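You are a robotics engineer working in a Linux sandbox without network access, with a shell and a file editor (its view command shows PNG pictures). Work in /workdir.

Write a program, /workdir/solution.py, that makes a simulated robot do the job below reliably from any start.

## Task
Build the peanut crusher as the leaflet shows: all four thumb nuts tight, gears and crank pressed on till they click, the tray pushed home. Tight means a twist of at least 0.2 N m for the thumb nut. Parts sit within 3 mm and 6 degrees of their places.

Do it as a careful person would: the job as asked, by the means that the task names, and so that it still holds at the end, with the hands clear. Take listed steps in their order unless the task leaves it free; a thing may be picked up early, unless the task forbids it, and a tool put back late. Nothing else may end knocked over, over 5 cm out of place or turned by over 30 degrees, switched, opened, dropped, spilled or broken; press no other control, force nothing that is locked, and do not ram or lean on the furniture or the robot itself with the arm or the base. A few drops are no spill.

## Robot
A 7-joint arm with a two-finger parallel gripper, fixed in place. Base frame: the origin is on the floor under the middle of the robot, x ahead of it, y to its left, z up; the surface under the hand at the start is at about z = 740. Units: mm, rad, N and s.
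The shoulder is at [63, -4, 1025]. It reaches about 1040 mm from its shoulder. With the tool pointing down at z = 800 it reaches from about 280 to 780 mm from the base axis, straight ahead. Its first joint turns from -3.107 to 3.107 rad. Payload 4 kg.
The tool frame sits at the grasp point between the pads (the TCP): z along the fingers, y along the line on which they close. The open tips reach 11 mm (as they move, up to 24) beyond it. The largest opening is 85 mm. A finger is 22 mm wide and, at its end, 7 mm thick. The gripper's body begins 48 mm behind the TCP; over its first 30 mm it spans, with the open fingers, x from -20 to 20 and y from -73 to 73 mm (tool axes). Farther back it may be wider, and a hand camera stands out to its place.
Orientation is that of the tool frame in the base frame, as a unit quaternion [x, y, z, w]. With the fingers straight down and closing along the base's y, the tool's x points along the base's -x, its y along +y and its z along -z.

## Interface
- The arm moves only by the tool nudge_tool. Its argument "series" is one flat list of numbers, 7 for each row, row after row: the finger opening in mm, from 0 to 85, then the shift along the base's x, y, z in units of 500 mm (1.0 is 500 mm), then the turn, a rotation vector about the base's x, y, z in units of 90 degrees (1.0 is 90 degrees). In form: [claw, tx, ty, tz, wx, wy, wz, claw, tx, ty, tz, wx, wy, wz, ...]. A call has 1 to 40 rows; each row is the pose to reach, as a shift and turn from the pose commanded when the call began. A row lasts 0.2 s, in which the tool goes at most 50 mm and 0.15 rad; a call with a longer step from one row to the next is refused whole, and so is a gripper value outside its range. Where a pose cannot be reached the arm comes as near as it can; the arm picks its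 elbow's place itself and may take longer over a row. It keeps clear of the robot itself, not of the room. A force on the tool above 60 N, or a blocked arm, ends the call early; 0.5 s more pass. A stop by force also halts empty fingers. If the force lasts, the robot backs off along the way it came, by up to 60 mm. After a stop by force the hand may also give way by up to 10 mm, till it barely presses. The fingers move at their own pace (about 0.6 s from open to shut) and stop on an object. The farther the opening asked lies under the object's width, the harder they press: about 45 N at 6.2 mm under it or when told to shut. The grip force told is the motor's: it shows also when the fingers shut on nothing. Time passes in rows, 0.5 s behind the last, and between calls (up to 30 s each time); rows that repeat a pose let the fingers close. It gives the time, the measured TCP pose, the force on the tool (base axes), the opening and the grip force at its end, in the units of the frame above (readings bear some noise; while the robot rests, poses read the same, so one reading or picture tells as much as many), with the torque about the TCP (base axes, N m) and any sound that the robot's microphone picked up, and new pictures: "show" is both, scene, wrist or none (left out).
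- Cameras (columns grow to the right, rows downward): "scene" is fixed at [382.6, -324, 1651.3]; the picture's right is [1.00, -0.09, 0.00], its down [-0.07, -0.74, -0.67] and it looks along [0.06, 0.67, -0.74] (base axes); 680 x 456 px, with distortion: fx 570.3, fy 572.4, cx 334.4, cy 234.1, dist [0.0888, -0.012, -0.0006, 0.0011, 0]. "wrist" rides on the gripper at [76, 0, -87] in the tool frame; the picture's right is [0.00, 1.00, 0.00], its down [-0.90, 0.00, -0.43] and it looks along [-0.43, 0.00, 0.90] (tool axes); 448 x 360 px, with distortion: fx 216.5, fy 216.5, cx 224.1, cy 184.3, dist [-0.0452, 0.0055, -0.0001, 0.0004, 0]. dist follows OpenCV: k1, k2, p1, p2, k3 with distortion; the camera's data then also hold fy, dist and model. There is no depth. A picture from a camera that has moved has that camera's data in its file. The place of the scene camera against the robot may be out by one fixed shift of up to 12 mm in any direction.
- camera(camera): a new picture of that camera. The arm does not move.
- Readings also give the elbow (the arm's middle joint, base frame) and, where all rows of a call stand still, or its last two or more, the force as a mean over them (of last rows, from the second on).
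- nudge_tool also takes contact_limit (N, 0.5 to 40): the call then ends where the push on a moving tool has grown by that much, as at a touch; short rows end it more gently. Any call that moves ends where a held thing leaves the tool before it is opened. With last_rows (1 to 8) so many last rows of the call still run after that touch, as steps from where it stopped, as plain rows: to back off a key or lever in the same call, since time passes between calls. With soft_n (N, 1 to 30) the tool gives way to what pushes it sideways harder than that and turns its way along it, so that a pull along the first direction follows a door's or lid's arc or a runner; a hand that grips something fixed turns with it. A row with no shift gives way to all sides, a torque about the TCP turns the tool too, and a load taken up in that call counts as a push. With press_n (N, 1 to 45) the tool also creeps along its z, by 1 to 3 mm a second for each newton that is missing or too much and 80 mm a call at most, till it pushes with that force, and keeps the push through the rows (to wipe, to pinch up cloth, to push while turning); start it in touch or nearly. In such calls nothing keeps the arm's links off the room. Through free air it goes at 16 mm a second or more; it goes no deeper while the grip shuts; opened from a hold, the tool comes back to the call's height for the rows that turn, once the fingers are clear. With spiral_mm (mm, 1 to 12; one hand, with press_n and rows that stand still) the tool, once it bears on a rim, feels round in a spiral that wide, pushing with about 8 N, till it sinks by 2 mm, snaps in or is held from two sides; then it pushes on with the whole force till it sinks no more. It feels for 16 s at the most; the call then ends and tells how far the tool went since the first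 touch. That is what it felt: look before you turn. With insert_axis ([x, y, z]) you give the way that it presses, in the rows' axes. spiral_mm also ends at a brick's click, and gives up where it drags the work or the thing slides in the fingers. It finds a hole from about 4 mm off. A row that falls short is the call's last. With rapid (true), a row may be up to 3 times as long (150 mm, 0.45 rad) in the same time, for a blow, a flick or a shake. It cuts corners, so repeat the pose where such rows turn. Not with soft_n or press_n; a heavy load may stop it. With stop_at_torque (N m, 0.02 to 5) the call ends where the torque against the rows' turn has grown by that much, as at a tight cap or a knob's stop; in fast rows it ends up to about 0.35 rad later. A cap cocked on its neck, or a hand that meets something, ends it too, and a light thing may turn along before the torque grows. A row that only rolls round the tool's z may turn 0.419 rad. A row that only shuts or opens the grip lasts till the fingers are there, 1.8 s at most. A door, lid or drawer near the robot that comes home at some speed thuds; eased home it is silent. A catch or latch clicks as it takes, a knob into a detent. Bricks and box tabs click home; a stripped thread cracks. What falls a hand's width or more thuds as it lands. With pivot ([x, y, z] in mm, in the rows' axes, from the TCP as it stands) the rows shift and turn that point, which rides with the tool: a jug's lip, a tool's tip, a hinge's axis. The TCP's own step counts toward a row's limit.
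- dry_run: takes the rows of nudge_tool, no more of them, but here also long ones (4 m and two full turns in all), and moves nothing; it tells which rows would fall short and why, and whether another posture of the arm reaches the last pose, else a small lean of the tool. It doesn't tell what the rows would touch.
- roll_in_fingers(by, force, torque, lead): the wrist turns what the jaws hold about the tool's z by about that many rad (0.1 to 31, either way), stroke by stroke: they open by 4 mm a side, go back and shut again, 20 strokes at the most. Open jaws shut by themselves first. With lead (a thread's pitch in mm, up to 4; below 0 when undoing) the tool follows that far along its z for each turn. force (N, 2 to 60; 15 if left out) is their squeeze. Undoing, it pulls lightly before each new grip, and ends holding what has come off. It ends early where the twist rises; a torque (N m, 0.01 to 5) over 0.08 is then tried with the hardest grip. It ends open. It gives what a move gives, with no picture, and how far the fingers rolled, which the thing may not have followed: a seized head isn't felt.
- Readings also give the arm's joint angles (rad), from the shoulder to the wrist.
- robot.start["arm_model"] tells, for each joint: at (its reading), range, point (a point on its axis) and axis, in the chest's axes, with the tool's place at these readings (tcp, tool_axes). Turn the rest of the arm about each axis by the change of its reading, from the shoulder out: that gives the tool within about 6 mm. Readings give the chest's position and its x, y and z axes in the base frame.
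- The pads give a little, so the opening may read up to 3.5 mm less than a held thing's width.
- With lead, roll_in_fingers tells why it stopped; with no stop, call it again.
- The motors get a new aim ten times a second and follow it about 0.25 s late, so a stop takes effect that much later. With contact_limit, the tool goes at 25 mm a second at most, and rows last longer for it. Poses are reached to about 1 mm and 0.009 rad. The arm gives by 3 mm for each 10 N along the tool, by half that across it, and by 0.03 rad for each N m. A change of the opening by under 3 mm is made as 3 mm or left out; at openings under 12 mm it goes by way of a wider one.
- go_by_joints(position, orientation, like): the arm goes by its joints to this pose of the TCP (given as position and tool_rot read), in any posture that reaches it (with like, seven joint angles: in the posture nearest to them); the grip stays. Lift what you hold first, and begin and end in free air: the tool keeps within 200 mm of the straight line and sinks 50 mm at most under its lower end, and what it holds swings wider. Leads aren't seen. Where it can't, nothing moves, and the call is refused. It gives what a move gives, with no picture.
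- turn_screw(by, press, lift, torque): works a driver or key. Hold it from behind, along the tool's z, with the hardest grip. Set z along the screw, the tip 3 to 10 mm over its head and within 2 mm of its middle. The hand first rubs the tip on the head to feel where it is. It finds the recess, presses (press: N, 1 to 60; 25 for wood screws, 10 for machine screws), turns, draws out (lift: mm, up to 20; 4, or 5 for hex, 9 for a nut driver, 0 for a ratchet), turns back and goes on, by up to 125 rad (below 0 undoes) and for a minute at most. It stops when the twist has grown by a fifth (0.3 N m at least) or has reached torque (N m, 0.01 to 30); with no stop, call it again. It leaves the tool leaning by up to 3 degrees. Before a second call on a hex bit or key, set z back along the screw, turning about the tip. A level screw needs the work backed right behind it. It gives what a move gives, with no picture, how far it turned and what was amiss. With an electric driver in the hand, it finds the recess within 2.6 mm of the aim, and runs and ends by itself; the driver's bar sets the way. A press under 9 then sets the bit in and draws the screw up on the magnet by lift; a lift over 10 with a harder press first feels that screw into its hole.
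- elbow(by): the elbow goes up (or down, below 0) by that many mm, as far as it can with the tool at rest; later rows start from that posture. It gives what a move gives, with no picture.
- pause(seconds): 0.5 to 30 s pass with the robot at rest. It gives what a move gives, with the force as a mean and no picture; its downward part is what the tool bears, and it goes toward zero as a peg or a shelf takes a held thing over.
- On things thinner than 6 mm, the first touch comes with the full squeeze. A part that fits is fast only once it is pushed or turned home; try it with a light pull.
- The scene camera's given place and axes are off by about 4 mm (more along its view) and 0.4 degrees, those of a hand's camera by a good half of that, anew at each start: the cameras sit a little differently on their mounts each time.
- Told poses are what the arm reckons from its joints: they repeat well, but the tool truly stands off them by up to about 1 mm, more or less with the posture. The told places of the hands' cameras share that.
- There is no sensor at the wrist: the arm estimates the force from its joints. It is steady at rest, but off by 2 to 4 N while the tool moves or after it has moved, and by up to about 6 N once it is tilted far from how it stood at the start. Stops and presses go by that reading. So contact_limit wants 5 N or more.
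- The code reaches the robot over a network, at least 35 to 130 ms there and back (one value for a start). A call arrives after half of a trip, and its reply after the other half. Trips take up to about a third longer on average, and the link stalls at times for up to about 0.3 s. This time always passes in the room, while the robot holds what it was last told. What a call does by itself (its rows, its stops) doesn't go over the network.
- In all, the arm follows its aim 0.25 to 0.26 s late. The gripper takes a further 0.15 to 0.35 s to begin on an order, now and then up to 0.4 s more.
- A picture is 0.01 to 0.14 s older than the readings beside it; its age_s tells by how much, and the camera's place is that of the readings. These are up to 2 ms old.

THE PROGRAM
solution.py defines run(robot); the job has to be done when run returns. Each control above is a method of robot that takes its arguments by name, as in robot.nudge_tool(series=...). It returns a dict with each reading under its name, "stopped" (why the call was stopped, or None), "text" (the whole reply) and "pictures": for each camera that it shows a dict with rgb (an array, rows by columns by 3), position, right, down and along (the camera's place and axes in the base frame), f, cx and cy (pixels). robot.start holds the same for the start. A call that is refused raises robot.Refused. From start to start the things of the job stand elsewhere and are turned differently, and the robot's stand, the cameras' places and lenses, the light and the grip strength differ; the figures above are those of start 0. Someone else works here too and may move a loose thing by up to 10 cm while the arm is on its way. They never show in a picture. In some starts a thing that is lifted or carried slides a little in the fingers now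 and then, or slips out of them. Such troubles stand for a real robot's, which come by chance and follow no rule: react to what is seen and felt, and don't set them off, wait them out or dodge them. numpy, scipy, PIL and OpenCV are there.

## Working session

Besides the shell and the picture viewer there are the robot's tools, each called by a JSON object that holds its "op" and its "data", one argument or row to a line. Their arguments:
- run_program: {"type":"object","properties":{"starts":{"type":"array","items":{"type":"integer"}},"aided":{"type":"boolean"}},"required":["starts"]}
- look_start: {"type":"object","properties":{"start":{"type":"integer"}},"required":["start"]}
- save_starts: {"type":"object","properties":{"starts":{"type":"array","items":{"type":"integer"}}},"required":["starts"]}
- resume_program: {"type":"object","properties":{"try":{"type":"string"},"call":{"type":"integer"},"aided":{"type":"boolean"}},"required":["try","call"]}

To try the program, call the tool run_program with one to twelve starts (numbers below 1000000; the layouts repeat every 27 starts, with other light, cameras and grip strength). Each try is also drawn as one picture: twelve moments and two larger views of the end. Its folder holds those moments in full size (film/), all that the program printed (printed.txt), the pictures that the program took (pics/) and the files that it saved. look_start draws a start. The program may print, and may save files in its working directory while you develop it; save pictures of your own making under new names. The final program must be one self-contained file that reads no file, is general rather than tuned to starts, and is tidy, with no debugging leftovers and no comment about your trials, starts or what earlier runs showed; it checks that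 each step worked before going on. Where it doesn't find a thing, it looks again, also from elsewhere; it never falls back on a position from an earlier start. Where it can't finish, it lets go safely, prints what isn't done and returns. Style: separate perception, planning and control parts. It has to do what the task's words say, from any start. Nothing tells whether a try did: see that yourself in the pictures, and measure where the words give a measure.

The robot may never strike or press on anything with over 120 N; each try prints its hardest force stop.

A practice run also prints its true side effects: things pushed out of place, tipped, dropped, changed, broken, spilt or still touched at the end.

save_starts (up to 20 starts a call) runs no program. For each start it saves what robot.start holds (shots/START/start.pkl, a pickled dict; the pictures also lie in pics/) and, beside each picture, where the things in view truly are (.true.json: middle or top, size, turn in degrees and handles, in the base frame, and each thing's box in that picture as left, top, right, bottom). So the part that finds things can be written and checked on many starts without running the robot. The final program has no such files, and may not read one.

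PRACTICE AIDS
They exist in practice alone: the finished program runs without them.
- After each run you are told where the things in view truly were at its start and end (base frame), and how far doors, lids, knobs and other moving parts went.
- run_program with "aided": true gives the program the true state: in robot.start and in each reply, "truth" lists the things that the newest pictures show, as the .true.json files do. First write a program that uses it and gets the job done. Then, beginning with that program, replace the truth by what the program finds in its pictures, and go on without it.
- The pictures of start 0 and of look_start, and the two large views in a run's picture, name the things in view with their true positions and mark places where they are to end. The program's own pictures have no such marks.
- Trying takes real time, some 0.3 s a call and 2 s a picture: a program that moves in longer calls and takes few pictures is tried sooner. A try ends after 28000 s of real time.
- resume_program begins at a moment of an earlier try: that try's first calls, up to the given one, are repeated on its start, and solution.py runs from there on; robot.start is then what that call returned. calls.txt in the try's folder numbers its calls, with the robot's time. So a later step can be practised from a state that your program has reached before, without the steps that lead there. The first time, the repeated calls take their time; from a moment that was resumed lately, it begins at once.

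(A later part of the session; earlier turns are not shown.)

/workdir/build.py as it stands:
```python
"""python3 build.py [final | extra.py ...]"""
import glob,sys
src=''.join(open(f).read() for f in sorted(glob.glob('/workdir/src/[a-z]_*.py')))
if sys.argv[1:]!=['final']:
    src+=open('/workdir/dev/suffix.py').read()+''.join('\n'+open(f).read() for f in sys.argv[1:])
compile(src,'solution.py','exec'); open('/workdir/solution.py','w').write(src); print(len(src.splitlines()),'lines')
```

```bash
cd /workdir; cat src/e_plan.py
```

```text
# ======================================================================================
# Planning
# ======================================================================================

SHOULDER = np.array([60.0, 0.0, 1025.0])
UPPER_ARM, FOREARM, HAND = 421.0, 314.0, 309.5
JOINT_RANGE = np.array([3.05, 2.2, 3.05, 2.53, 3.05, 2.04, 2.85])
SWIVELS = np.arange(-4, 5) * 15 * DEG
HOVER = 70.0     # how far back from its work the tool stops to look
DOWN = -30 * Z   # the last stretch when something is set down
SHUT = 2.0       # the opening of fingers that push


def hinge(axis, angles):
    return Rotation.from_rotvec(np.multiply.outer(angles, axis)).as_matrix()


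def tool_pose(joints):
    upper = hinge(Z, joints[0]) @ hinge(Y, joints[1])
    fore = upper @ hinge(Z, -joints[2]) @ hinge(Y, joints[3])
    tool = fore @ hinge(Z, -joints[4]) @ hinge(Y, joints[5]) @ hinge(Z, np.pi - joints[6])
    return rigid(tool, SHOULDER + UPPER_ARM * upper[:, 2] + FOREARM * fore[:, 2] + HAND * tool[:, 2])


def wrist_reach(tool):
    return tool[:3, 3] - HAND * tool[:3, 2] - SHOULDER


def postures(tool):
    """Joint angles that give the pose, for each swivel of the elbow and both ways of the wrist."""
    reach = wrist_reach(tool)
    length, ahead = norm(reach), unit(reach)
    along = (UPPER_ARM ** 2 - FOREARM ** 2 + length ** 2) / (2 * length)
    up = unit(Z - ahead * ahead[2])
    elbows = along * ahead + np.sqrt(max(UPPER_ARM ** 2 - along ** 2, 0)) * (
        np.outer(np.cos(SWIVELS), up) + np.outer(np.sin(SWIVELS), np.cross(ahead, up)))
    forward = np.sign(elbows[:, :2] @ reach[:2])
    q1, q2 = heading((elbows * forward[:, None]).T), forward * np.arccos(np.clip(elbows[:, 2] / UPPER_ARM, -1, 1))
    upper = hinge(Z, q1) @ hinge(Y, q2)
    fore = np.einsum('nji,nj->in', upper, unit(reach - elbows))
    q3, q4 = -heading(fore), np.arccos(np.clip(fore[2], -1, 1))
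    wrist = (upper @ hinge(Z, -q3) @ hinge(Y, q4)).transpose(0, 2, 1) @ tool[:3, :3] * (-1, -1, 1)
    q5, q6, q7 = -heading(wrist[:, :, 2].T), np.arccos(np.clip(wrist[:, 2, 2], -1, 1)), heading(wrist[:, 2].T) + np.pi
    joints = np.column_stack([q1, q2, q3, q4, q5, q6, q7])
    return wrap(np.vstack([joints, joints * (1, 1, 1, 1, 1, -1, 1) + (0, 0, 0, 0, np.pi, 0, np.pi)]))


def nearest_posture(tool, like):
    joints = postures(tool)
    beyond = np.maximum(abs(joints) - JOINT_RANGE - (0, 0, 0, 0, 0, 0, 0.2), 0).sum(axis=1)
    return joints[(norm(joints - like, axis=1) + 30 * beyond).argmin()]


def flip_risk(joints):
    """How near the wrist comes to being straight, where it may flip over, when the tool is raised."""
    twist, bend = joints[..., 4], joints[..., 5]
    return np.maximum(0.45 - abs(bend * np.sin(twist)), 0) * (np.sign(bend) * np.cos(twist) < 0.7)


def easiest_posture(tools, like, slack):
    """The postures, all of one sort, in which the arm best reaches these poses, and their cost."""
    reaches = [norm(wrist_reach(tool)) for tool in tools]
    if min(reaches) < 290 or max(reaches) > 735 - 60 * slack:
        return None, np.inf
    joints = np.array([postures(tool) for tool in tools])
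    room = (JOINT_RANGE - abs(joints)).min(axis=(0, 2))
    cost = np.tile(SWIVELS, 2) ** 2 + 2 * np.maximum(0.5 - room, 0) + 0.1 * norm(joints[0] - like, axis=1)
    cost += 0.5 * (joints[0, :, 5] < 0) + max(max(reaches) - 700, 0) / 100 + 4 * flip_risk(joints).max(axis=0)
    cost[(room < slack) | (np.ptp(joints, axis=0).max(axis=1) > 1.2)] = np.inf
    return joints[:, cost.argmin()], cost.min()


def within_reach(tool):
    reach = wrist_reach(tool)
    return shift(unit(reach) * min(730 - norm(reach), 0)) @ tool


def above_table(tool, opening):
    hand, wrist = apply(tool, hand_shape(round(opening)).corners), apply(tool, WRIST.corners)
    return hand[:, 2].min() > TABLE + 1 and wrist[:, 2].min() > TABLE + 12


def touched(tool, opening, things, margin):
    """The things that the hand, or the wrist behind it, would come too near to."""
    hits, local = set(), inv(tool)
    for shape, extra in ((hand_shape(round(opening)), 0), (WRIST, 5)):
        middle = apply(tool, shape.centre)
        for thing in things:
            room = margin + extra * (3 if thing.shape is LEAFLET else 1)
            if norm(thing.centre - middle) < shape.radius + thing.shape.radius + room:
                points = apply(local @ thing.pose, thing.shape.skin[0])
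                points = points[shape.boxes(points, room)]
                if len(points) and shape.distance(points).min() < room:
                    hits.add(thing)
    return hits


@dataclass
class Stance:
    """A pose of the tool at its work. It comes or goes with a load from start, and empty from hover."""
    tool: np.ndarray
    hold: Hold
    start: np.ndarray
    hover: np.ndarray
    start_joints: np.ndarray
    hover_joints: np.ndarray
    cost: float
    opening: float = 0
    blockers: set = None


@dataclass
class Move:
    thing: Thing
    pick: Stance
    place: Stance

    @property
    def blockers(self):
        return self.pick.blockers | self.place.blockers

    @property
    def cost(self):
        return self.pick.cost + self.place.cost


class Planner:
    """Finds poses for the hand among the things on the bench."""

    def __init__(self, things, fence, joints, slack=0.08):
        self.things, self.fence, self.joints, self.slack = things, fence, joints, slack

    def stance(self, options, way_in, shape=None, margin=2.5):
        """The best of the options (a part's pose, a hold, a cost); it may have loose things in its way."""
        stances = []
        for pose, hold, cost in options:
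            tool = pose @ hold.tool
            start, hover = shift(-way_in) @ tool, tool @ shift(-HOVER * Z)
            if tool[2, 2] < 0.1 and self.in_room(tool, hold.width) and self.in_room(hover, hold.width):
                joints, effort = easiest_posture([tool, start, hover], self.joints, self.slack)
                if effort < np.inf:
                    stances.append(Stance(tool, hold, start, hover, joints[1], joints[2], cost + effort))
        best = None
        for stance in sorted(stances, key=lambda stance: stance.cost):
            if best and best.cost <= stance.cost:
                break
            if self.clears(stance, shape, margin) and not (best and best.cost <= stance.cost):
                best = stance
        return best

    def in_room(self, tool, opening):
        corners = apply(tool, np.vstack([hand_shape(round(opening)).corners, WRIST.corners]))
        return above_table(tool, opening) and (self.fence is None or within(self.fence, corners).all())

    def clears(self, stance, shape, margin):
        """Chooses the stance's opening and notes its blockers; false if something fixed is in the way."""
        width = stance.hold.width
        part = [Thing(shape, stance.tool @ inv(stance.hold.tool))] if shape else []
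        shut = set().union(*(touched(blend(stance.tool, stance.start, share), width, self.things, margin)
                             for share in (0, 0.5, 1)))
        choices = []
        for extra in (18, 12, 7) if shape else (0,):
            hits = set(shut)
            for back in (0, 15, 40, HOVER):
                if all(thing.loose for thing in hits):
                    tool = stance.tool @ shift(-back * Z)
                    hits |= touched(tool, width + extra, self.things, margin) | touched(tool, width + extra, part, 0.3)
            if all(thing.loose for thing in hits):
                choices.append((-10 * len(hits) - 0.3 * len(choices) - 0.03 * (18 - extra), (width + extra, hits)))
            if not hits:
                break
        if choices:
            worth, (stance.opening, stance.blockers) = best_first(choices)[0]
            stance.cost -= worth
        return bool(choices)

    def without(self, thing):
        return Planner([other for other in self.things if other is not thing], self.fence, self.joints, self.slack)

    def pick(self, thing, holds, twins):
        options = [(thing.pose @ twin, hold, 0) for twin, hold in product(twins, holds)]
        return self.without(thing).stance(steep_first(options), DOWN, thing.shape)

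    def place(self, kind, frame, seat, holds):
        options = [(frame @ seat @ roll @ twin, hold, 0)
                   for roll, twin, hold in product(kind.rolls or [SAME], kind.twins, holds)]
        return self.stance(steep_first(options), frame[:3, :3] @ kind.way_in, kind.shape, 0.7)

    def fitting(self, thing, frame, seat):
        """The best move that takes a part from where it lies to its seat, if there is one."""
        moves = []
        for rank, hold in enumerate(thing.kind.holds):
            pick = self.pick(thing, [hold], thing.kind.twins)
            place = pick and self.without(thing).place(thing.kind, frame, seat, [hold])
            if place:
                moves.append((-pick.cost - place.cost - 0.2 * (rank // 2), Move(thing, pick, place)))
        return best_first(moves)[0][1] if moves else None

    def push(self, thing, frame):
        """The stance in which the fingertips, on both sides of the shaft, touch a part's outer face."""
        gap = 9 if thing.kind is CRANK else 15
        face = (thing.seat[0, 3] + (16 if thing.kind is CRANK else 6), *thing.seat[1:3, 3])
        hold = Hold(facing(-X, Y, (tip_reach(gap) + 3) * X), gap)
        return self.stance([(frame @ shift(face) @ spin, hold, 0) for spin in spins(X, 24)],
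                           -14 * frame[:3, 0], margin=0.7)

    def viewpoint(self, point, distance, mount, side):
        """A stance in which the camera looks at the point, as nearly as it can from the given heading."""
        outward = unit((point - SHOULDER) * (1, 1, 0))
        hold = Hold(inv(mount @ shift(distance * Z)), 85)
        options = []
        for lean, spin in product((0, 15, 30, 45), spins(Z, 12)):
            camera = turn(np.cross(outward, Z) * lean * DEG) @ spin @ turn(X * np.pi) @ rigid(mount[:3, :3])
            options.append((shift(point) @ camera, hold, lean / 20 + 2 * abs(wrap(heading(spin[:, 0]) - side))))
        return self.stance(options, DOWN, margin=20)


def steep_first(options):
    """Adds a cost for the tool's lean."""
    return [(pose, hold, cost + 2 * np.arccos(np.clip(-(pose @ hold.tool)[2, 2], -1, 1))) for pose, hold, cost in options]


class Ground:
    """The heights of things over a grid of cells."""
    CELL = 5.0

    def __init__(self, centre, points):
        self.corner, self.heights = centre[:2] - 900, np.full((360, 360), TABLE)
        np.maximum.at(self.heights, self.cells(points), points[:, 2])

    def cells(self, points):
        cells = np.clip(((points[..., :2] - self.corner) / self.CELL).astype(int), 0, 359)
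        return cells[..., 0], cells[..., 1]


def route(bench, start, joints, goal, goal_joints, opening, load, margin, floor):
    """Poses and postures from start to goal, raised just enough to clear the floor and all things by the margin."""
    first = nearest_posture(start, joints)
    steps = np.linspace(first, goal_joints, int(abs(goal_joints - first).max() / 0.025) + 2)
    poses = [start] + [tool_pose(step) for step in steps[1:-1]] + [goal]
    ground = Ground(bench.centre, np.vstack([bench.centre] + [thing.skin for thing in bench.things]))
    heights = maximum_filter(np.maximum(ground.heights, floor), 2 * int(np.ceil(min(margin, 25) / ground.CELL)) + 1)
    body = np.vstack([hand_shape(round(opening)).skin[0], WRIST.skin[0]] + [thing.skin for thing in load])
    needs = []
    for pose in poses:
        points = apply(pose, body)
        needs.append(max((heights[ground.cells(points)] - points[:, 2]).max() + margin, 0))
    apart = abs(np.subtract.outer(range(len(poses)), range(len(poses))))
    needs = (np.array(needs) - 14 * np.maximum(apart - 1, 0)).max(axis=1)
    lifts = np.minimum(np.maximum.accumulate(needs), np.maximum.accumulate(needs[::-1])[::-1])
    return [within_reach(shift(lift * Z) @ pose) for lift, pose in zip(lifts, poses)], steps, lifts


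def is_gentle(joints, goal_joints):
    """Whether the arm gets from one posture to about the other by just leading the tool."""
    bends = joints[5], goal_joints[5]
    return abs(goal_joints - joints)[[2, 4]].max() < 1.0 and min(bends) > 0.3


def hops(steps, lifts):
    """The few stops of a route between which the joints can turn evenly."""
    stops = [0]
    while stops[-1] < len(steps) - 1:
        at = stops[-1]
        stops.append(max(to for to in range(at + 1, len(steps))
                         if (np.linspace(lifts[at], lifts[to], to - at + 1) > lifts[at:to + 1] - 8).all()
                         and abs(steps[to] - steps[at])[:6].max() < 1.1))
    return stops


def ways_up(thing):
    """Where a part's ups point as it lies, and the number of the one that points most nearly up."""
    kind = thing.kind
    ups = np.array([[(thing.pose @ twin)[:3, :3] @ up for twin in kind.twins] for up in kind.ups])
    return ups, ups[..., 2].max(axis=1).argmax()


def levelled(thing):
    """The turn of a part when it lies at rest, most nearly as it lies now."""
    ups, rank = ways_up(thing)
    return align(ups[rank, ups[rank, :, 2].argmax()], Z) @ rigid(thing.pose[:3, :3])


def tippings(thing):
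    """The turns that would lay a part a better way up; there are none if it can be fitted as it lies."""
    ups, rank = ways_up(thing)
    better = np.unique(ups[:rank * (rank >= thing.kind.good_ups)].reshape(-1, 3).round(4), axis=0)
    return [align(up, Z) @ rigid(thing.pose[:3, :3]) for up in better if up[2] > -0.1]


def loose_picks(thing, turned):
    """Options for lifting a part so that it can be set down turned so; a hand that leans reaches farther."""
    downs = -np.array([thing.pose[2, :3], turned[2, :3]])
    lowest, tips = (thing.shape.corners @ downs.T).max(axis=0), downs[0] @ downs[1] < 0.8
    options, unfinished = [], bool(tippings(Thing(thing.shape, turned, thing.kind)))
    for pinch in thing.kind.pinches:
        slant = abs(downs @ pinch.axis).max()
        if slant < (0.15 if tips else 0.35):
            off_centre = abs((pinch.centre - thing.shape.centre) @ np.cross(pinch.axis, downs[0]))
            cost = off_centre / 40 + 4 * slant + (10 - pinch.depth) / 4 + 3 * unfinished
            depths = np.minimum(pinch.depth, lowest - downs @ pinch.centre - 2)
            options += [(thing.pose, hold, cost + 2 * np.arccos(np.clip(downs @ hold.tool[:3, 2], -1, 1)).max())
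                        for hold in pinch.holds(downs, depths, range(-50, 51, 5 if tips else 10))
                        if above_table(resting(thing.shape, turned, (0, 0)) @ hold.tool, hold.width)]
    return options


def free_places(bench, thing, turned, keep_out):
    """Poses in which the thing, turned so and about z, lies clear of all others, the best first."""
    taken = np.vstack([other.skin for other in bench.others(thing)] + [keep_out])
    ground = Ground(bench.centre, taken + 5 * Z)
    room = distance_transform_edt(ground.heights == TABLE) * ground.CELL
    spots = bench.centre + grid(600, 20)
    radii = norm((spots - SHOULDER)[:, :2], axis=1)
    spots, places = spots[(radii > 340) & (radii < 640)], []
    for spin in spins(Z, 12):
        pose = resting(thing.shape, spin @ turned, (0, 0))
        skin = apply(pose, thing.shape.skin[0])
        feet = spots[:, None] + skin[::1 + len(skin) // 80] * (1, 1, 0)
        gaps = np.where(within(bench.top, feet).all(axis=1), room[ground.cells(feet)].min(axis=1), 0)
        costs = norm((spots - thing.centre)[:, :2], axis=1) / 150 + np.maximum(45 - gaps, 0) / 12
        costs += norm(turn_between(turned, pose)) / 3
        places += [(-costs[k], shift(spots[k] * (1, 1, 0)) @ pose) for k in np.flatnonzero(gaps > 14)]
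    return best_first(places)


def plan_shift(bench, planner, thing, keep_out):
    """A move to a free place from which the part can be taken on; one that lies the wrong way up is tipped."""
    kind, planner = thing.kind, planner.without(thing)
    seat = min(kind.seats, key=lambda seat: bench.at_seat(kind, seat) is not None)
    holds = [hold for hold in kind.holds if planner.place(kind, level(bench.frame.pose), seat, [hold])] or kind.holds

    def goes_on(part):
        options = [option for turned in tippings(part) for option in loose_picks(part, turned)]
        pick = planner.stance(options, DOWN, kind.shape) if options else planner.pick(part, holds, kind.twins)
        return pick and not pick.blockers

    def good_place(hold, turned):
        places = free_places(bench, thing, turned, keep_out)
        for chosen in (places[:30], places[30:2000:40]):
            options = [(pose, hold, -worth) for worth, pose in chosen]
            while (place := planner.stance(options, DOWN, kind.shape)) and not place.blockers:
                pose = place.tool @ inv(hold.tool)
                if goes_on(Thing(kind.shape, pose, kind)):
                    return place
                options = [option for option in options if not near(option[0], pose, 30, 0.6)]
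        return None

    for turns in (tippings(thing), [levelled(thing)]):
        options = {option[1]: (option, turned) for turned in turns for option in loose_picks(thing, turned)}
        for _ in range(12):
            pick = planner.stance([option for option, _ in options.values()], DOWN, kind.shape)
            if not pick:
                break
            if place := good_place(pick.hold, options.pop(pick.hold)[1]):
                return Move(thing, pick, place)
    return None


def plan_nudge(bench, planner, thing):
    """A stance of the shut fingers behind a part; on the way to its start they push it toward open ground."""
    planner, own = planner.without(thing), thing.skin - thing.centre
    low, high = own[:, 2].min(), own[:, 2].max()
    points = np.vstack([other.skin for other in planner.things]) - thing.centre
    loose = np.concatenate([np.full(len(other.skin), other.loose) for other in planner.things])
    raised = (points[:, 2] > low + 3) & (points[:, 2] < low + 130)
    strokes = []
    for spin, length in product(spins(Z, 24), (25, 50, 90, 140)):
        (ahead, aside, up), size = (points[raised] @ spin[:3, :3]).T, abs(own @ spin[:3, :3]).max(axis=0)
        in_way = (ahead > 0) & (ahead < length + size[0]) & (abs(aside) < size[1] - 3) & (up < high)
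        gap = np.hypot(ahead - length, aside).min() - thing.shape.radius
        outside = not within(bench.top, thing.centre + length * spin[:3, 0])
        if loose[raised][in_way].all():
            strokes.append((-length / 100 - max(35 - gap, 0) / 8 - 4 * in_way.any() - 6 * outside, (spin, length)))
    outward, stances = unit((thing.centre - SHOULDER) * (1, 1, 0)), []
    for worth, (spin, length) in best_first(strokes)[:40]:
        options = []
        for lean, roll in product((0, 30 * DEG), spins(Z, 4)):
            tool = turn(np.cross(outward, Z) * lean) @ spin @ roll @ turn(X * np.pi) @ shift(-tip_reach(SHUT) * Z)
            height = low + np.clip(0.3 * (high - low), 3.5, 8) + 11 * np.sin(lean)
            tools = (shift(thing.centre + height * Z - back * spin[:3, 0]) @ tool for back in range(10, 130, 3))
            tool = next((tool for tool in tools if not any(
                touched(tool @ shift(-back * Z), SHUT, [thing], 2) for back in (0, 20))), None)
            options += [] if tool is None else [(SAME, Hold(tool, SHUT), 3 * lean + abs(roll[1, 1]) / -2 - worth)]
        stances.append(planner.stance(options, -(length + 3) * spin[:3, 0], margin=1.5))
    return min(filter(None, stances), key=lambda stance: stance.cost, default=None)


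def workable(planner, frame):
    """Whether every step can be done with the frame in this pose."""
    crusher = [Thing(FRAME.shape, frame, FRAME)] + [Thing(kind.shape, frame @ seat, kind, seat)
                                                   for kind in STEPS for seat in kind.seats]
    for kind in (BLUE, WHITE, SILVER, TRAY, CRANK, NUT, HOPPER, BLOCK, BLACK, BAR):
        for k, thing in enumerate(crusher):
            if thing.kind is kind:
                before = Planner(planner.things + crusher[:k], planner.fence, planner.joints, planner.slack)
                if not before.place(kind, frame, thing.seat, kind.holds):
                    return False
                if kind in PRESSED and not before.push(thing, frame):
                    return False
    return True


def workable_around(planner, frame, leeway):
    """Whether every step can be done even if the frame stands somewhat off this pose."""
    return all(workable(planner, shift(leeway * way) @ frame) for way in (0 * X, X, -X, Y, -Y))


def frame_path(start, goal):
    return [blend(start, goal, share) for share in np.linspace(0, 1, 9)]


def patch(x, y):
    return np.array([(a, b, 0) for a in np.arange(*x, 8.0) for b in np.arange(*y, 8.0)])


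def swept(start, goal):
    """Points on the ground that the frame covers on its way."""
    return np.vstack([apply(pose, patch((-88, 89), (-80, 81))) for pose in frame_path(start, goal)])


def lanes(frame):
    """Points on the ground that the hand passes low over, on its way to the gears."""
    return apply(frame, patch((85, 460), (-72, 73)))


def round_about(thing):
    """Points on the ground that the hand needs to take a thing."""
    return thing.centre + grid(thing.shape.radius + 30, 8)


def first_of(things):
    """The thing nearest to the robot."""
    return min(things, key=lambda thing: norm(thing.centre - SHOULDER))


def plan_arrangement(bench, joints, slack):
    """The drag that brings the frame to where all steps can be done; its place is None if it stands so."""
    frame, others = bench.frame, bench.others(bench.frame)
    fixed = [thing for thing in others if not thing.loose]
    if workable_around(Planner(fixed, bench.fence, joints, slack), level(frame.pose), 4):
        return Move(frame, None, None)
    planner = Planner(fixed, bench.fence, joints, slack=0.16)
    feet = [thing.skin[::1 + len(thing.skin) // 250] for thing in others]
    feet = [points[points[:, 2] < TABLE + 135] for points in feet]
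    firsts, feet = np.cumsum([0] + [len(points) for points in feet[:-1]]), np.vstack(feet)

    def gaps(pose):
        local = abs(apply(inv(pose), feet)[:, :2]) - (85, 75)
        return np.minimum.reduceat(local.max(axis=1), firsts)

    @lru_cache(None)
    def reachable(radius, yaw):
        return workable(Planner([], None, joints, planner.slack),
                        shift((SHOULDER[0] + radius, 0, TABLE)) @ turn(Z * yaw * DEG))

    stays = np.array([not thing.loose or thing.kind in ROLLERS for thing in others])
    needed = np.minimum(gaps(frame.pose) - 1, 9)
    options = []
    for radius, swing, yaw in product(range(380, 661, 20), range(-30, 31, 3), range(0, 360, 10)):
        about = turn(Z * (heading(frame.centre - SHOULDER) + swing * DEG), SHOULDER)
        pose = about @ shift((SHOULDER[0] + radius, 0, TABLE)) @ turn(Z * yaw * DEG)
        way, angle = norm(pose[:3, 3] - frame.pose[:3, 3]), np.arccos(np.clip(pose[:3, 0] @ frame.pose[:3, 0], -1, 1))
        if way < 240 and within(bench.top, apply(pose, 0.85 * FRAME.shape.corners[:4])).all():
            hit = np.min([gaps(step) for step in frame_path(frame.pose, pose)[1:]], axis=0) < needed
            if not (hit & stays).any():
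                cramped = np.maximum(30 - gaps(pose), 0)[~hit].sum()
                options.append((-way - 100 * angle - 200 * hit.sum() - 3 * cramped, (radius, yaw, pose, hit)))
    grips = [hold for pinch in FRAME.pinches for hold in pinch.holds(-Z, 22)]
    for _, (radius, yaw, pose, hit) in best_first(options):
        if reachable(radius, yaw) and workable_around(planner, pose, 13):
            drags, twist = [], turn_between(frame.pose, pose)[2]
            for hold in grips:
                pick, place = (planner.stance([(end, hold, 0)], DOWN, frame.shape) for end in (frame.pose, pose))
                if pick and place and abs(place.hover_joints[6] - pick.hover_joints[6] - twist) < 1.5:
                    pick.blockers = {thing for thing, is_hit in zip(others, hit) if is_hit}
                    drags.append((-pick.cost - place.cost, Move(frame, pick, place)))
            if drags:
                return best_first(drags)[0][1]
    return None


def survey_pose(azimuth, reach, mount):
    """The tool's pose in which the camera overlooks the table in one direction from the robot."""
    camera = facing((0.21, 0, -1), -Y, (reach, 0, 1150))
    return shift(SHOULDER * (1, 1, 0)) @ turn(Z * azimuth) @ camera @ inv(mount)
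```

```bash
cd /workdir; cat src/f_arm.py
```

```text
# ======================================================================================
# Control
# ======================================================================================

SQUEEZE = 7.0        # how far under a part's width the fingers are sent
NUT_TORQUE = 0.3
THREAD_PITCH = 1.1
THREAD_TURN = 38.0   # how far a nut turns from the stud's end to the bar
TRIES = 10


class Setback(Exception):
    """Something went wrong that another try may mend."""


class Impasse(Exception):
    """The job can't go on."""


class Arm:
    """The robot's controls, in terms of poses of the tool."""

    def __init__(self, robot):
        self.robot, self.lens, self.opening, self.clicks = robot, Lens(), 85.0, 0
        self.note(robot.start)
        self.mount = inv(self.tool) @ camera_pose(robot.start['pictures']['wrist'])

    def note(self, reply, aim=None):
        """Takes the readings; self.aim is the pose that the robot counts the next rows from."""
        self.tool = rigid(Rotation.from_quat(reply['tool_rot']).as_matrix(), reply['position'])
        self.joints, self.width = np.array(reply['joint angles']), reply['gripper_width']
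        self.stopped = reply.get('stopped') or ''
        self.listen(reply)
        arrived = aim is not None and not self.stopped and near(self.tool, aim, 1.5, 0.02)
        self.aim = blend(aim, self.tool, 0.2) if arrived else self.tool

    def listen(self, reply):
        self.clicks += any(sound in str(reply.get('heard')) for sound in ('snap', 'click'))

    def look(self):
        reply = self.robot.camera(camera='wrist')
        self.listen(reply)
        return View(reply['pictures']['wrist'], self.tool, self.width, self.lens)

    def rows(self, poses, **options):
        series = [float(value) for pose in poses for value in
                  (self.opening, *(pose - self.aim)[:3, 3] / 500, *turn_between(self.aim, pose) / (np.pi / 2))]
        self.note(self.robot.nudge_tool(series=series, **options), poses[-1])

    def move(self, *corners, step=30.0, **options):
        """Moves through the poses at an even pace, until it is there or is stopped."""
        corners = [self.aim, *corners]
        lengths = [max(norm((b - a)[:3, 3]) / step, norm(turn_between(a, b)) / 0.12, 1e-6)
                   for a, b in zip(corners, corners[1:])]
        marks = np.cumsum([0] + lengths)
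        places = np.interp(np.linspace(0, marks[-1], int(marks[-1]) + 2)[1:], marks, range(len(marks)))
        poses = [blend(corners[int(at)], corners[int(np.ceil(at))], at % 1) for at in places]
        for part in np.array_split(poses, 1 + len(poses) // 24):
            self.rows([*part, part[-1]], **options)
            if self.stopped or not near(self.tool, part[-1], 15, 0.1):
                break

    def haul(self, pose):
        """Moves against a load, which keeps the tool off its aim."""
        self.move(pose, step=12)
        if not self.stopped and near(self.tool, pose, 15, 0.1):
            self.aim = pose

    def swing(self, pose, joints):
        """Goes to the pose by the joints; tells whether the robot would."""
        try:
            self.note(self.robot.go_by_joints(position=pose[:3, 3].tolist(), like=joints.tolist(),
                                              orientation=Rotation.from_matrix(pose[:3, :3]).as_quat().tolist()), pose)
        except self.robot.Refused:
            return False
        return True

    def grip(self, opening):
        self.opening = float(np.clip(opening, 0, 85))
        self.rows([self.aim] * 4)

    def feel_in(self, way, force):
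        """Feels for a hole in a spiral and pushes in."""
        self.rows([self.aim] * 3, press_n=force, spiral_mm=4, insert_axis=unit(way).tolist())

    def screw(self, angle):
        """Turns a nut by up to an angle; tells how far, and whether it came tight."""
        reply = self.robot.roll_in_fingers(by=angle, lead=float(np.sign(angle)) * THREAD_PITCH, torque=NUT_TORQUE)
        self.note(reply)
        self.opening = self.width
        return abs(reply['fingers rolled']), 'torque' in self.stopped
```

```bash
cd /workdir; cat src/g_build.py
```

```text
class Builder:
    """Carries out the leaflet's steps, and keeps the bench up to date with what it sees and does."""

    def __init__(self, robot):
        self.arm = Arm(robot)
        scene = camera_pose(robot.start['pictures']['scene'])
        self.bench = Bench(scene[:3, 3] + scene[:3, 2] * (TABLE - scene[2, 3]) / scene[2, 2])
        self.held = None       # the part in the hand, in the tool's axes
        self.source = None     # the stance in which it was picked up
        self.last_seen = {}    # for each kind, where a part of it went missing
        self.misses = 0        # how often in a row the fingers have missed a part
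        self.done = []

    @property
    def planner(self):
        return Planner(self.bench.things, self.bench.fence, self.arm.joints)

    # ---- Moving about

    def check_load(self):
        if self.held and (self.arm.width < 0.5 * self.source.hold.width or 'left the tool' in self.arm.stopped):
            self.last_seen[self.held.kind], self.held = self.arm.tool[:3, 3], None
            raise Setback('a part slipped out of the fingers')

    def go(self, *poses, **options):
        self.arm.move(*poses, **options)
        self.check_load()
        if not near(self.arm.tool, poses[-1], 8, 0.06):
            raise Setback('the arm did not get through')

    def travel(self, goal, joints, opening=None):
        """Goes to a pose and posture over everything in between."""
        arm, load = self.arm, [self.held] if self.held else []
        if opening and not load and abs(opening - arm.opening) > 2:
            arm.grip(opening)
        if near(arm.tool, goal, 25, 0.3) and abs(joints - arm.joints).max() < 0.6:
            return self.go(goal)
        floor = TABLE + 205 * (FRAME in self.last_seen)
        for _ in range(3):    # the arm may change its posture as it rises, which calls for another route
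            by_rows = load and is_gentle(arm.joints, joints)
            poses, steps, lifts = route(self.bench, arm.tool, arm.joints, goal, joints, arm.opening, load,
                                        18 if by_rows else 40, floor)
            if lifts[0] > 3:
                self.go(poses[0])
            if abs(arm.joints - steps[0])[::2].max() < 0.5:
                break
        if by_rows:
            self.go(*poses[1:])
        else:
            stops = hops(steps, lifts)
            for at, to in zip(stops, stops[1:]):
                if not arm.swing(poses[to], steps[to]):
                    self.go(*poses[at + 1:to + 1])
                self.check_load()
                if arm.stopped:
                    raise Setback('the arm was stopped on its way')
        if not near(arm.tool, goal, 3, 0.02):
            self.go(goal)

    def back_off(self, distance=HOVER):
        self.arm.move(within_reach(self.arm.tool @ shift(-distance * Z)), step=20)

    # ---- Looking

    def look_from(self, pose):
        joints = easiest_posture([pose], self.arm.joints, 0.05)[0]
        self.travel(pose, nearest_posture(pose, self.arm.joints) if joints is None else joints[0], 85)
        return self.arm.look()

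    def look_at(self, point, distance, sides):
        """Views of a point, each with the camera's heading turned by one of the sides."""
        views = []
        for side in sides:
            stance = self.planner.viewpoint(point, distance, self.arm.mount, heading(point - SHOULDER) + side)
            if stance:
                self.travel(stance.tool, stance.start_joints, 85)
                views.append(self.arm.look())
        return views

    def look_round(self, offsets=(32, 14, -4, -22, -40, -56), reach=450):
        azimuths = heading(self.bench.centre - SHOULDER) + np.array(offsets) * DEG
        if heading(self.arm.tool[:3, 3] - SHOULDER) < azimuths.mean():
            azimuths = azimuths[::-1]
        return [self.look_from(survey_pose(azimuth, reach, self.arm.mount)) for azimuth in azimuths]

    def look_again(self):
        """Further views of the whole table, from other places each time."""
        for reach, offsets in ((560, (23, 5, -13, -31, -48)), (360, (36, 18, 0, -18, -36, -54)),
                               (520, (30, 15, 0, -15, -30, -45, -58))):
            yield self.look_round(offsets, reach)

    def survey(self):
        """Finds the frame, calibrates the camera on it, and finds all parts."""
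        bench, views, more = self.bench, self.look_round(), self.look_again()

        def look_more(what):
            found = next(more, None)
            if not found:
                raise Impasse(f"can't find {what}")
            views.extend(found)

        learn_grey(views, bench.centre)
        bench.things = []
        while not (frames := find_parts(views, bench, FRAME, 1)):
            look_more('the frame')
        bench.frame, bench.things = frames[0], frames
        bench.things = frames + find_leaflet(views, bench)
        over = shift((*bench.frame.centre[:2], TABLE + 180)) @ turn(Z * heading(bench.frame.centre - SHOULDER))
        if not learn_mount([self.look_from(over @ turn(Z * side) @ turn(X * np.pi))
                            for side in (2.3, 0.8, -0.8, -2.3)], bench.frame):
            self.arm.lens.mount = SAME
            raise Setback('the views of the frame do not agree')
        bench.things = [bench.frame]
        while not take_stock(views, bench):
            look_more('all parts')
        bench.mark_out()

    def search(self, kind):
        """Looks for a part that has gone missing: first near where it was, then everywhere."""
        bench, spot = self.bench, np.array([*self.last_seen[kind][:2], TABLE])
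        self.arm.move(within_reach(shift(max(TABLE + 170 - self.arm.tool[2, 3], 0) * Z) @ self.arm.tool))
        rounds = chain(map(lambda sides: self.look_at(spot, 330, sides), ((1.5, -1.5), (0, 2.7))),
                       self.look_again())
        views, checked = [], []
        for more in rounds:
            views += more
            for part in find_parts(views, bench, kind, 3, spot):
                if sum(norm(part.centre - other) < 20 for other in checked) < 2:
                    checked.append(part.centre)
                    close = self.look_at(part.centre, 130 + 1.5 * kind.shape.radius, (1.2, -1.2))
                    close = close if len(close) > 1 else close + views
                    quality, part.pose = locate_fallen(close, bench, kind, part.centre)
                    if quality > SURE and has_bore(close, part):
                        return self.regain(part, close)
        raise Impasse(f"can't find a {kind.name}")

    def regain(self, part, views):
        """Puts a part that was missing back on the bench; it may have moved what lies next to it."""
        bench = self.bench
        bench.things.append(part)
        del self.last_seen[part.kind]
        for thing in bench.others(part):
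            if thing.loose and norm(thing.centre - part.centre) < thing.shape.radius + part.shape.radius + 15:
                pose = sight(views[:2], thing, bench.others(thing))
                thing.pose = thing.pose if pose is None else pose

    def lose(self, thing, why):
        self.bench.things.remove(thing)
        self.last_seen[thing.kind] = thing.centre
        raise Setback(f'the {thing.kind.name} {why}')

    def follow_frame(self, view):
        """Brings the frame's pose up to date from a view."""
        screens = [Thing(self.held.shape, view.hand.pose @ self.held.pose)] if self.held else []
        pose = track_frame(view, self.bench, screens)
        if pose is None:
            self.last_seen[FRAME] = self.bench.frame.centre
            raise Setback('the frame is not where it was')
        self.bench.place_frame(pose)

    def search_frame(self):
        bench, views = self.bench, []
        self.back_off()
        for more in chain([self.look_at(bench.frame.centre, 330, (1.5, -1.5))], self.look_again()):
            views += more
            quality, pose = locate(views, bench.crusher, bench.frame.centre, 120, [])
            if quality > LIKELY:
                bench.place_frame(pose)
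                del self.last_seen[FRAME]
                return
        raise Impasse("can't find the frame")

    # ---- Handling parts

    def approach(self, thing, plan):
        """Hovers over a thing, sees where it lies, and returns the move as planned from there."""
        move = plan()
        for _ in range(4):
            if not move or move.blockers:
                raise Setback(f'the {thing.kind.name} is out of reach')
            self.travel(move.pick.hover, move.pick.hover_joints, move.pick.opening)
            pose = sight([self.arm.look()], thing, self.bench.others(thing))
            if pose is None:
                self.lose(thing, 'is not where it was')
            thing.pose, before = pose, thing.centre
            move = plan()
            if move and not move.blockers and norm(thing.centre - before) < 12 \
                    and near(self.arm.tool, move.pick.hover, 20, 0.3):
                return move
        raise Setback(f"can't settle on a way to take the {thing.kind.name}")

    def close_on(self, thing, stance):
        """Brings the open fingers round a thing and shuts them; tells whether they have it."""
        arm, width = self.arm, stance.hold.width
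        if abs(stance.opening - arm.opening) > 2:
            arm.grip(stance.opening)
        arm.move(stance.hover, stance.tool @ shift(-30 * Z))
        arm.move(stance.tool, step=8, contact_limit=10)
        if near(arm.tool, stance.tool, 2.5, 0.03):
            arm.grip(width - SQUEEZE)
            if -2.5 < arm.width - width < 2:
                return True
            arm.grip(stance.opening)
        self.back_off()
        return False

    def take(self, thing, plan):
        """Picks a part up; returns the move that it was picked up for."""
        if self.misses == 2:
            self.misses = 0
            self.nudge(thing)
        arm, move = self.arm, self.approach(thing, plan)
        if not self.close_on(thing, move.pick):
            self.misses += 1
            self.lose(thing, 'was missed')
        self.misses = 0
        grip = inv(move.pick.hold.tool)
        aside = (inv(arm.tool) @ move.pick.tool)[:3, 3] * (1, 0, 1)
        self.held, self.source = Thing(thing.shape, shift(aside) @ grip, thing.kind), move.pick
        self.bench.things.remove(thing)
        self.go(move.pick.start, step=15)
        return move

    def follow_grip(self, view):
        """Brings the part's pose in the hand up to date from a view; tells whether the view shows it."""
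        pose = track_grip(view, self.held)
        if pose is not None:
            self.held.pose = pose
        return pose is not None

    def has_given_way(self):
        """Whether the part has moved in the fingers since it was last seen there."""
        before = self.held.pose
        return not self.follow_grip(self.arm.look()) or not near(self.held.pose, before, 4, 0.17)

    def release(self, stance, seat=None):
        """Lets go of the part and draws the hand back."""
        part = Thing(self.held.shape, self.arm.tool @ self.held.pose, self.held.kind)
        if seat is not None:
            part.seat = nearest_seat(part, self.bench.frame.pose, seat)
        self.held = None
        self.arm.grip(stance.opening)
        self.bench.things.append(part)
        self.back_off()
        return part

    def put_down(self, stance):
        """Lays the part on the table where the stance would put it."""
        pose = stance.tool @ inv(stance.hold.tool)
        self.travel(stance.start, stance.start_joints)
        self.follow_grip(self.arm.look())
        goal = pose @ inv(self.held.pose)
        self.arm.move(shift(-DOWN) @ goal, shift(-4 * Z) @ goal, step=5, contact_limit=6)
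        self.check_load()
        part = self.release(stance)
        part.pose = resting(part.shape, pose, part.centre, apply(pose, part.shape.corners)[:, 2].min())

    def set_aside(self, thing, keep_out=np.zeros((0, 3)), waiting=()):
        """Moves a part to a free place where it is easy to take, or first what is in its way."""
        bench = self.bench

        def plan():
            return plan_shift(bench, self.planner, thing, np.vstack([keep_out, lanes(bench.frame.pose)]))

        move = plan()
        if not move or move.blockers & set(waiting):
            self.nudge(thing)
            raise Impasse(f"can't get hold of a {thing.kind.name}")
        if move.blockers:
            self.set_aside(first_of(move.blockers), np.vstack([keep_out, round_about(thing)]), (*waiting, thing))
        else:
            self.put_down(self.take(thing, plan).place)

    def nudge(self, thing):
        """Pushes a part toward open ground, if that can be done; it has to be looked for then."""
        arm, stance = self.arm, plan_nudge(self.bench, self.planner, thing)
        if not stance:
            return
        self.travel(stance.hover, stance.hover_joints, SHUT)
        arm.move(stance.tool, step=8, contact_limit=6)
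        before = arm.tool
        arm.move(shift((stance.start - stance.tool)[:3, 3] + 0.5 * Z) @ before, step=6, contact_limit=10)
        thing.pose = shift((arm.tool - before)[:3, 3]) @ thing.pose
        self.back_off()
        self.lose(thing, 'had to be pushed clear')

    # ---- The leaflet's steps

    def arrange(self):
        """Slides the frame to where the hand can get at all its sides."""
        arm, bench, slack = self.arm, self.bench, 0.13
        for _ in range(12):
            move = plan_arrangement(bench, arm.joints, slack)
            if not move:
                raise Impasse('there is no room to work on the frame')
            if not move.pick:
                return
            goal = move.place.tool @ inv(move.place.hold.tool)
            if move.blockers:
                self.set_aside(first_of(move.blockers), np.vstack([swept(bench.frame.pose, goal), lanes(goal)]))
                continue
            self.drag(move, goal)
            slack = 0.09
        raise Setback('the frame is not in place')

    def drag(self, move, goal):
        """Slides the frame by a wall. The wall twists the pads apart, so the hand leads by what their width tells."""
        arm, frame, hold = self.arm, self.bench.frame, move.pick.hold
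        self.travel(move.pick.hover, move.pick.hover_joints, move.pick.opening)
        self.follow_frame(arm.look())
        tool = level(frame.pose) @ hold.tool
        if not self.close_on(frame, replace(move.pick, tool=tool, hover=tool @ shift(-HOVER * Z))):
            self.last_seen[FRAME] = frame.centre
            raise Setback('the frame was missed')
        lag = 0
        for pose in frame_path(level(frame.pose), goal)[1:] + [goal] * 2:
            tool = shift(6 * Z) @ pose @ hold.tool
            arm.haul(turn(Z * lag, tool[:3, 3]) @ tool)
            lag = np.sign(turn_between(arm.tool, arm.aim)[2]) * np.clip((arm.width - hold.width) / 25, 0, 0.45)
        arm.haul(shift(-5 * Z) @ arm.aim)
        arm.grip(move.place.opening + 6)
        self.bench.place_frame(level(turn(-Z * lag, arm.tool[:3, 3]) @ arm.tool @ inv(hold.tool)))
        self.back_off()
        self.follow_frame(arm.look())

    def fit(self, kind, seat):
        """Brings a part to its seat, unless one is there, checks it and presses it on if it needs that."""
        if not self.bench.at_seat(kind, seat):
            stance, clicks = self.fetch(kind, seat), self.arm.clicks
            self.insert(stance, seat)
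            self.bench.at_seat(kind, seat).clicked = self.arm.clicks > clicks
        part = self.bench.at_seat(kind, seat)
        self.confirm(part)
        if kind in PRESSED and not part.clicked:
            self.press(part)

    def fetch(self, kind, seat):
        """Picks up a part for a seat, after clearing the way; returns the stance at the seat."""
        bench = self.bench

        def plan(thing):
            return self.planner.fitting(thing, level(bench.frame.pose), seat)

        for _ in range(8):
            loose = [thing for thing in bench.of_kind(kind) if thing.loose]
            move = min(filter(None, map(plan, loose)), key=lambda move: move.cost, default=None)
            if move and not move.blockers:
                return self.take(move.thing, lambda: plan(move.thing)).place
            if move:
                self.set_aside(first_of(move.blockers), round_about(move.thing))
            elif self.planner.place(kind, level(bench.frame.pose), seat, kind.holds):
                self.set_aside(first_of(loose))
            else:
                self.arrange()
        raise Setback(f"can't get at a {kind.name}")

    def aim(self, stance, spot):
        """Looks at frame and part; returns the stance that puts the part, as it is held, at a spot in the frame."""
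        view, kind, frame = self.arm.look(), self.held.kind, self.bench.frame
        if not self.follow_grip(view) or kind is HOPPER and hangs_askew(view, self.held):
            raise Setback(f'the {kind.name} does not sit right in the fingers')
        self.follow_frame(view)
        hold = Hold(inv(self.held.pose), stance.hold.width)
        if kind.axle is not None:
            hold.tool = turn(kind.axle * (kind.axle @ turn_between(hold.tool, stance.hold.tool))) @ hold.tool
        if near(hold.tool, stance.hold.tool, 3.5, 0.09):
            return replace(stance, tool=frame.pose @ spot @ hold.tool)
        stance = self.planner.stance([(frame.pose @ spot, hold, 0)], frame.pose[:3, :3] @ kind.way_in, kind.shape, 0.3)
        if kind is NUT or not stance or stance.blockers:
            raise Setback(f'the {kind.name} has slid in the fingers')
        return stance

    def insert(self, stance, seat):
        arm, frame, kind = self.arm, self.bench.frame, self.held.kind
        spot = inv(level(frame.pose)) @ stance.tool @ inv(stance.hold.tool)
        self.travel(stance.start, stance.start_joints)
        stance = self.aim(stance, spot)
        goal, clicks, leeway = stance.tool, arm.clicks, min(0.4 * kind.depth, 4.5)
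        way = unit(frame.pose[:3, :3] @ kind.way_in)

        def short():
            self.check_load()
            return (goal - arm.tool)[:3, 3] @ way

        def is_on_line():
            return near(shift(max(short(), 0) * way) @ arm.tool, goal, 12, 0.2)

        for aside in np.outer((0, 3, -3, 6, -6) if kind is TRAY else (0,), frame.pose[:3, 0]):
            arm.move(shift(aside - (kind.depth + 4) * way) @ goal, step=15)
            arm.move(shift(aside / 2 + 3 * way) @ goal, step=4, contact_limit=6 if kind is NUT else 8)
            if short() < kind.depth - 15:
                break
        if short() < kind.depth + 4:
            if kind is NUT:
                return self.tighten(stance, seat)
            for force in (11, 15, 19) if kind is CRANK else (11,):
                if is_on_line() and (short() > leeway or kind is CRANK and arm.clicks == clicks):
                    arm.feel_in(way, force)
        if short() > leeway or not is_on_line() or kind is CRANK and arm.clicks == clicks and self.has_given_way():
            self.go(shift(-max(kind.depth + 12 - short(), 10) * way) @ arm.tool, step=10)
            raise Setback(f'the {kind.name} does not go in')
        self.release(stance, seat)

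    def confirm(self, part):
        """Checks that a part shows at its seat, from where the hand is or else from above."""
        for side in (None, 1.2, -1.2):
            for view in [self.arm.look()] if side is None else self.look_at(part.centre, 200, [side]):
                if view.shows(part.centre[None])[0]:
                    self.follow_frame(view)
                    seat = seat_in_view(view, part, self.bench.frame.pose, self.bench.others(part))
                    if seat is not None:
                        part.seat, part.pose = seat, self.bench.frame.pose @ seat
                        return
        self.lose(part, 'is not at its seat')

    def tighten(self, stance, seat):
        """Turns the nut down its stud; one that binds too early is backed off and started again."""
        self.arm.rows([shift(-1.8 * Z) @ self.arm.aim] * 3)
        turned = 0
        for _ in range(10):
            angle, tight = self.arm.screw(31)
            turned += angle
            if tight and turned < 0.75 * THREAD_TURN:
                self.arm.screw(-min(turned + 0.1, 6.0))
                turned, tight = max(turned - 6, 0), False
            if tight or turned > 2 * THREAD_TURN or angle == 0:
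                break
        nut = self.release(stance, seat)
        if not tight:
            self.lose(nut, 'did not take on its stud')

    def press(self, part):
        """Pushes a gear or the crank on with the fingertips, more briskly each time, till it clicks."""
        arm, frame = self.arm, self.bench.frame
        for stroke in (13, 16, 20, 24):
            stance = self.planner.push(part, level(frame.pose))
            if not stance:
                raise Impasse(f"can't press the {part.kind.name} on")
            spot = inv(level(frame.pose)) @ stance.tool
            self.travel(stance.hover, stance.hover_joints, stance.opening)
            self.follow_frame(arm.look())
            inward, clicks = -frame.pose[:3, 0], arm.clicks
            arm.move(shift(-8 * inward) @ frame.pose @ spot)
            arm.move(shift(10 * inward) @ frame.pose @ spot, step=4, contact_limit=6)
            touch = arm.tool
            back = shift(-14 * inward) @ touch
            arm.move(back)
            arm.rows([shift(stroke * inward) @ touch, back, back])
            self.back_off(HOVER - 14)
            self.follow_frame(arm.look())
            part.clicked = arm.clicks > clicks
            if part.clicked:
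                break

    def persist(self, step, *arguments):
        """Tries a step till it works, each time after putting things in order."""
        for _ in range(TRIES):
            try:
                if self.held:
                    self.put_down(self.source)
                for kind in list(self.last_seen):
                    self.search_frame() if kind is FRAME else self.search(kind)
                return step(*arguments)
            except Setback as setback:
                print(f'Trying again: {setback}.')
        raise Impasse('a step failed again and again')

    def build(self):
        self.persist(self.survey)
        self.persist(self.arrange)
        for kind in STEPS:
            for seat in kind.seats:
                self.persist(self.fit, kind, seat)
            if kind not in PRESSED or self.bench.of_kind(kind)[0].clicked:
                self.done.append(kind)

    def retire(self):
        """Puts down what the hand holds and takes it clear of the work."""
        try:
            if self.held:
                self.put_down(self.source)
        except Setback:
            self.arm.grip(self.arm.width + 15)
        self.arm.move(within_reach(shift(max(TABLE + 280 - self.arm.tool[2, 3], 0) * Z) @ self.arm.tool))


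def run(robot):
    builder = Builder(robot)
    try:
        builder.build()
    except (Impasse, robot.Refused) as reason:
        print(f'Stopped: {reason}.')
    builder.retire()
    left = ', '.join(kind.name for kind in STEPS if kind not in builder.done)
    print(f'Not done: {left}.' if left else 'The peanut crusher is built.')
```

```bash
cd /workdir; python3 build.py final; awk 'length>120{print FILENAME": "FNR": "length}' solution.py; python3 -m pyflakes solution.py 2>&1 | head; python3 - <<'EOF'
import ast,re,collections
src=open('/workdir/solution.py').read()
t=ast.parse(src)
defs=set()
for n in ast.walk(t):
    if isinstance(n,(ast.FunctionDef,ast.ClassDef)): defs.add(n.name)
for n in t.body:
    if isinstance(n,ast.Assign):
        for x in ast.walk(n):
            if isinstance(x,ast.Name) and isinstance(x.ctx,ast.Store): defs.add(x.id)
    if isinstance(n,(ast.Import,ast.ImportFrom)):
        for a in n.names: defs.add(a.asname or a.name)
c=collections.Counter(re.findall(r'[A-Za-z_][A-Za-z_0-9]*',src))
print([d for d in defs if c[d]<2])
EOF
cat dev/m1.py | head -60; cat dev/ta.py
```

```text
2187 lines
solution.py: 454: 121
solution.py: 1331: 122
python3.13: No module named pyflakes
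[]
import os,pickle,sys; os.environ['OMP_NUM_THREADS']=os.environ['OPENBLAS_NUM_THREADS']='1'
s=int(sys.argv[1]); os.makedirs(f'/tmp/mock/{s}',exist_ok=True); os.chdir(f'/tmp/mock/{s}')
exec(''.join(open(f).read() for f in sorted(__import__('glob').glob('/workdir/src/[a-z]_*.py'))))
sight=lambda v,t,s:t.pose
track_frame=lambda v,b,s:b.frame.pose
track_grip=lambda v,p:p.pose
seat_in_view=lambda v,p,f,s:p.seat
def _survey(self):
    d=pickle.load(open(f'/workdir/benches/{s}.pkl','rb')); K={k.name:k for k in STEPS+[FRAME]}; b=self.bench
    b.things=[Thing(K[n].shape,p,K[n]) if n in K else Thing(LEAFLET if n=='leaflet' else ROLLER_REST,p) for n,p,_ in d['things']]; b.frame=b.things[0]; b.mark_out()
Builder.survey=_survey; Builder.confirm=lambda s,p:None
exec(open('/workdir/dev/suffix.py').read().replace("_wrap(_G, 'sight'","0 and _wrap(_G, 'sight'").replace("_wrap(_G, 'track","0 and _wrap(_G, 'track").replace("_wrap(_G, 'seat_in","0 and _wrap(_G, 'seat_in").replace('Arm.look = _look','')); exec(open('/workdir/dev/mockbot.py').read())
m=Mock(pickle.load(open(f'/workdir/shots/{s}/start.pkl','rb'))); cur={}; hits=[]
_c=Builder.close_on
def close_on(self,t,st): cur['w']=st.hold.width; cur['t']=t; return _c(self,t,st)
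Builder.close_on=close_on
_rel=Builder.release
def release(self,*a): cur['w']=0; return _rel(self,*a)
Builder.release=release
_dr=Builder.drag
def drag(self,*a): cur['drag']=1; _dr(self,*a); cur['drag']=cur['w']=0
Builder.drag=drag
_pr=Builder.press
def press(self,p): cur['press']=p; _pr(self,p); cur['press']=None
Builder.press=press
m.hold=lambda:cur.get('w')
def watch(T,why):
    b=_S['builder']; things=[t for t in b.bench.things if not (t is cur.get('t') and cur.get('w')) and t is not cur.get('press') and not(cur.get('drag') and t.kind is FRAME)]
    H=touched(T,m.w,things,0) if why!='touch' else set()
    H={h for h in H if min(sh.distance(apply(inv(T),h.skin)).min() for sh in (hand_shape(round(m.w)),WRIST))<0}
    if b.held and why!='touch':
        P=apply(T,b.held.skin); H|={t for t in things if norm(t.centre-P[0])<400 and t.shape.distance(apply(inv(t.pose),P)).min()<-1}
        if P[:,2].min()<TABLE-1.5: _L('   TABLE HIT')
    for h in H: hits.append((why,h.kind.name if h.kind else 'fixed')); _L('   HIT',why,_d(h),_ypr(T))
    if not within(b.bench.fence,apply(T,WRIST.corners)).all(): hits.append((why,'fence'))
m.watch=watch
run(m)
import collections; L=open('log.txt').read()
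print(s,'t',round(m.t),'calls',_S['calls'],'cpu',round(_tm.process_time()),'aside',L.count('> set_aside'),'drag',L.count('> drag'),'refused',L.count('REFUSED'),'short',L.count('SHORT'),dict(collections.Counter(hits)))
exec(open('lib.py').read())
for s in map(int,sys.argv[1:]):
    b=load_bench(s); t=time.process_time(); m=plan_arrangement(b,Q0,0.13)
    if m and m.pick:
        g=m.place.tool@inv(m.place.hold.tool); print(s,'move %.0f mm %.0f deg'%(norm((g-b.frame.pose)[:3,3]),turn_between(b.frame.pose,g)[2]/DEG),[x.kind.name for x in m.blockers],'%.0fs'%(time.process_time()-t),flush=True)
    else: print(s,m and 'stays','%.0fs'%(time.process_time()-t),flush=True)
```

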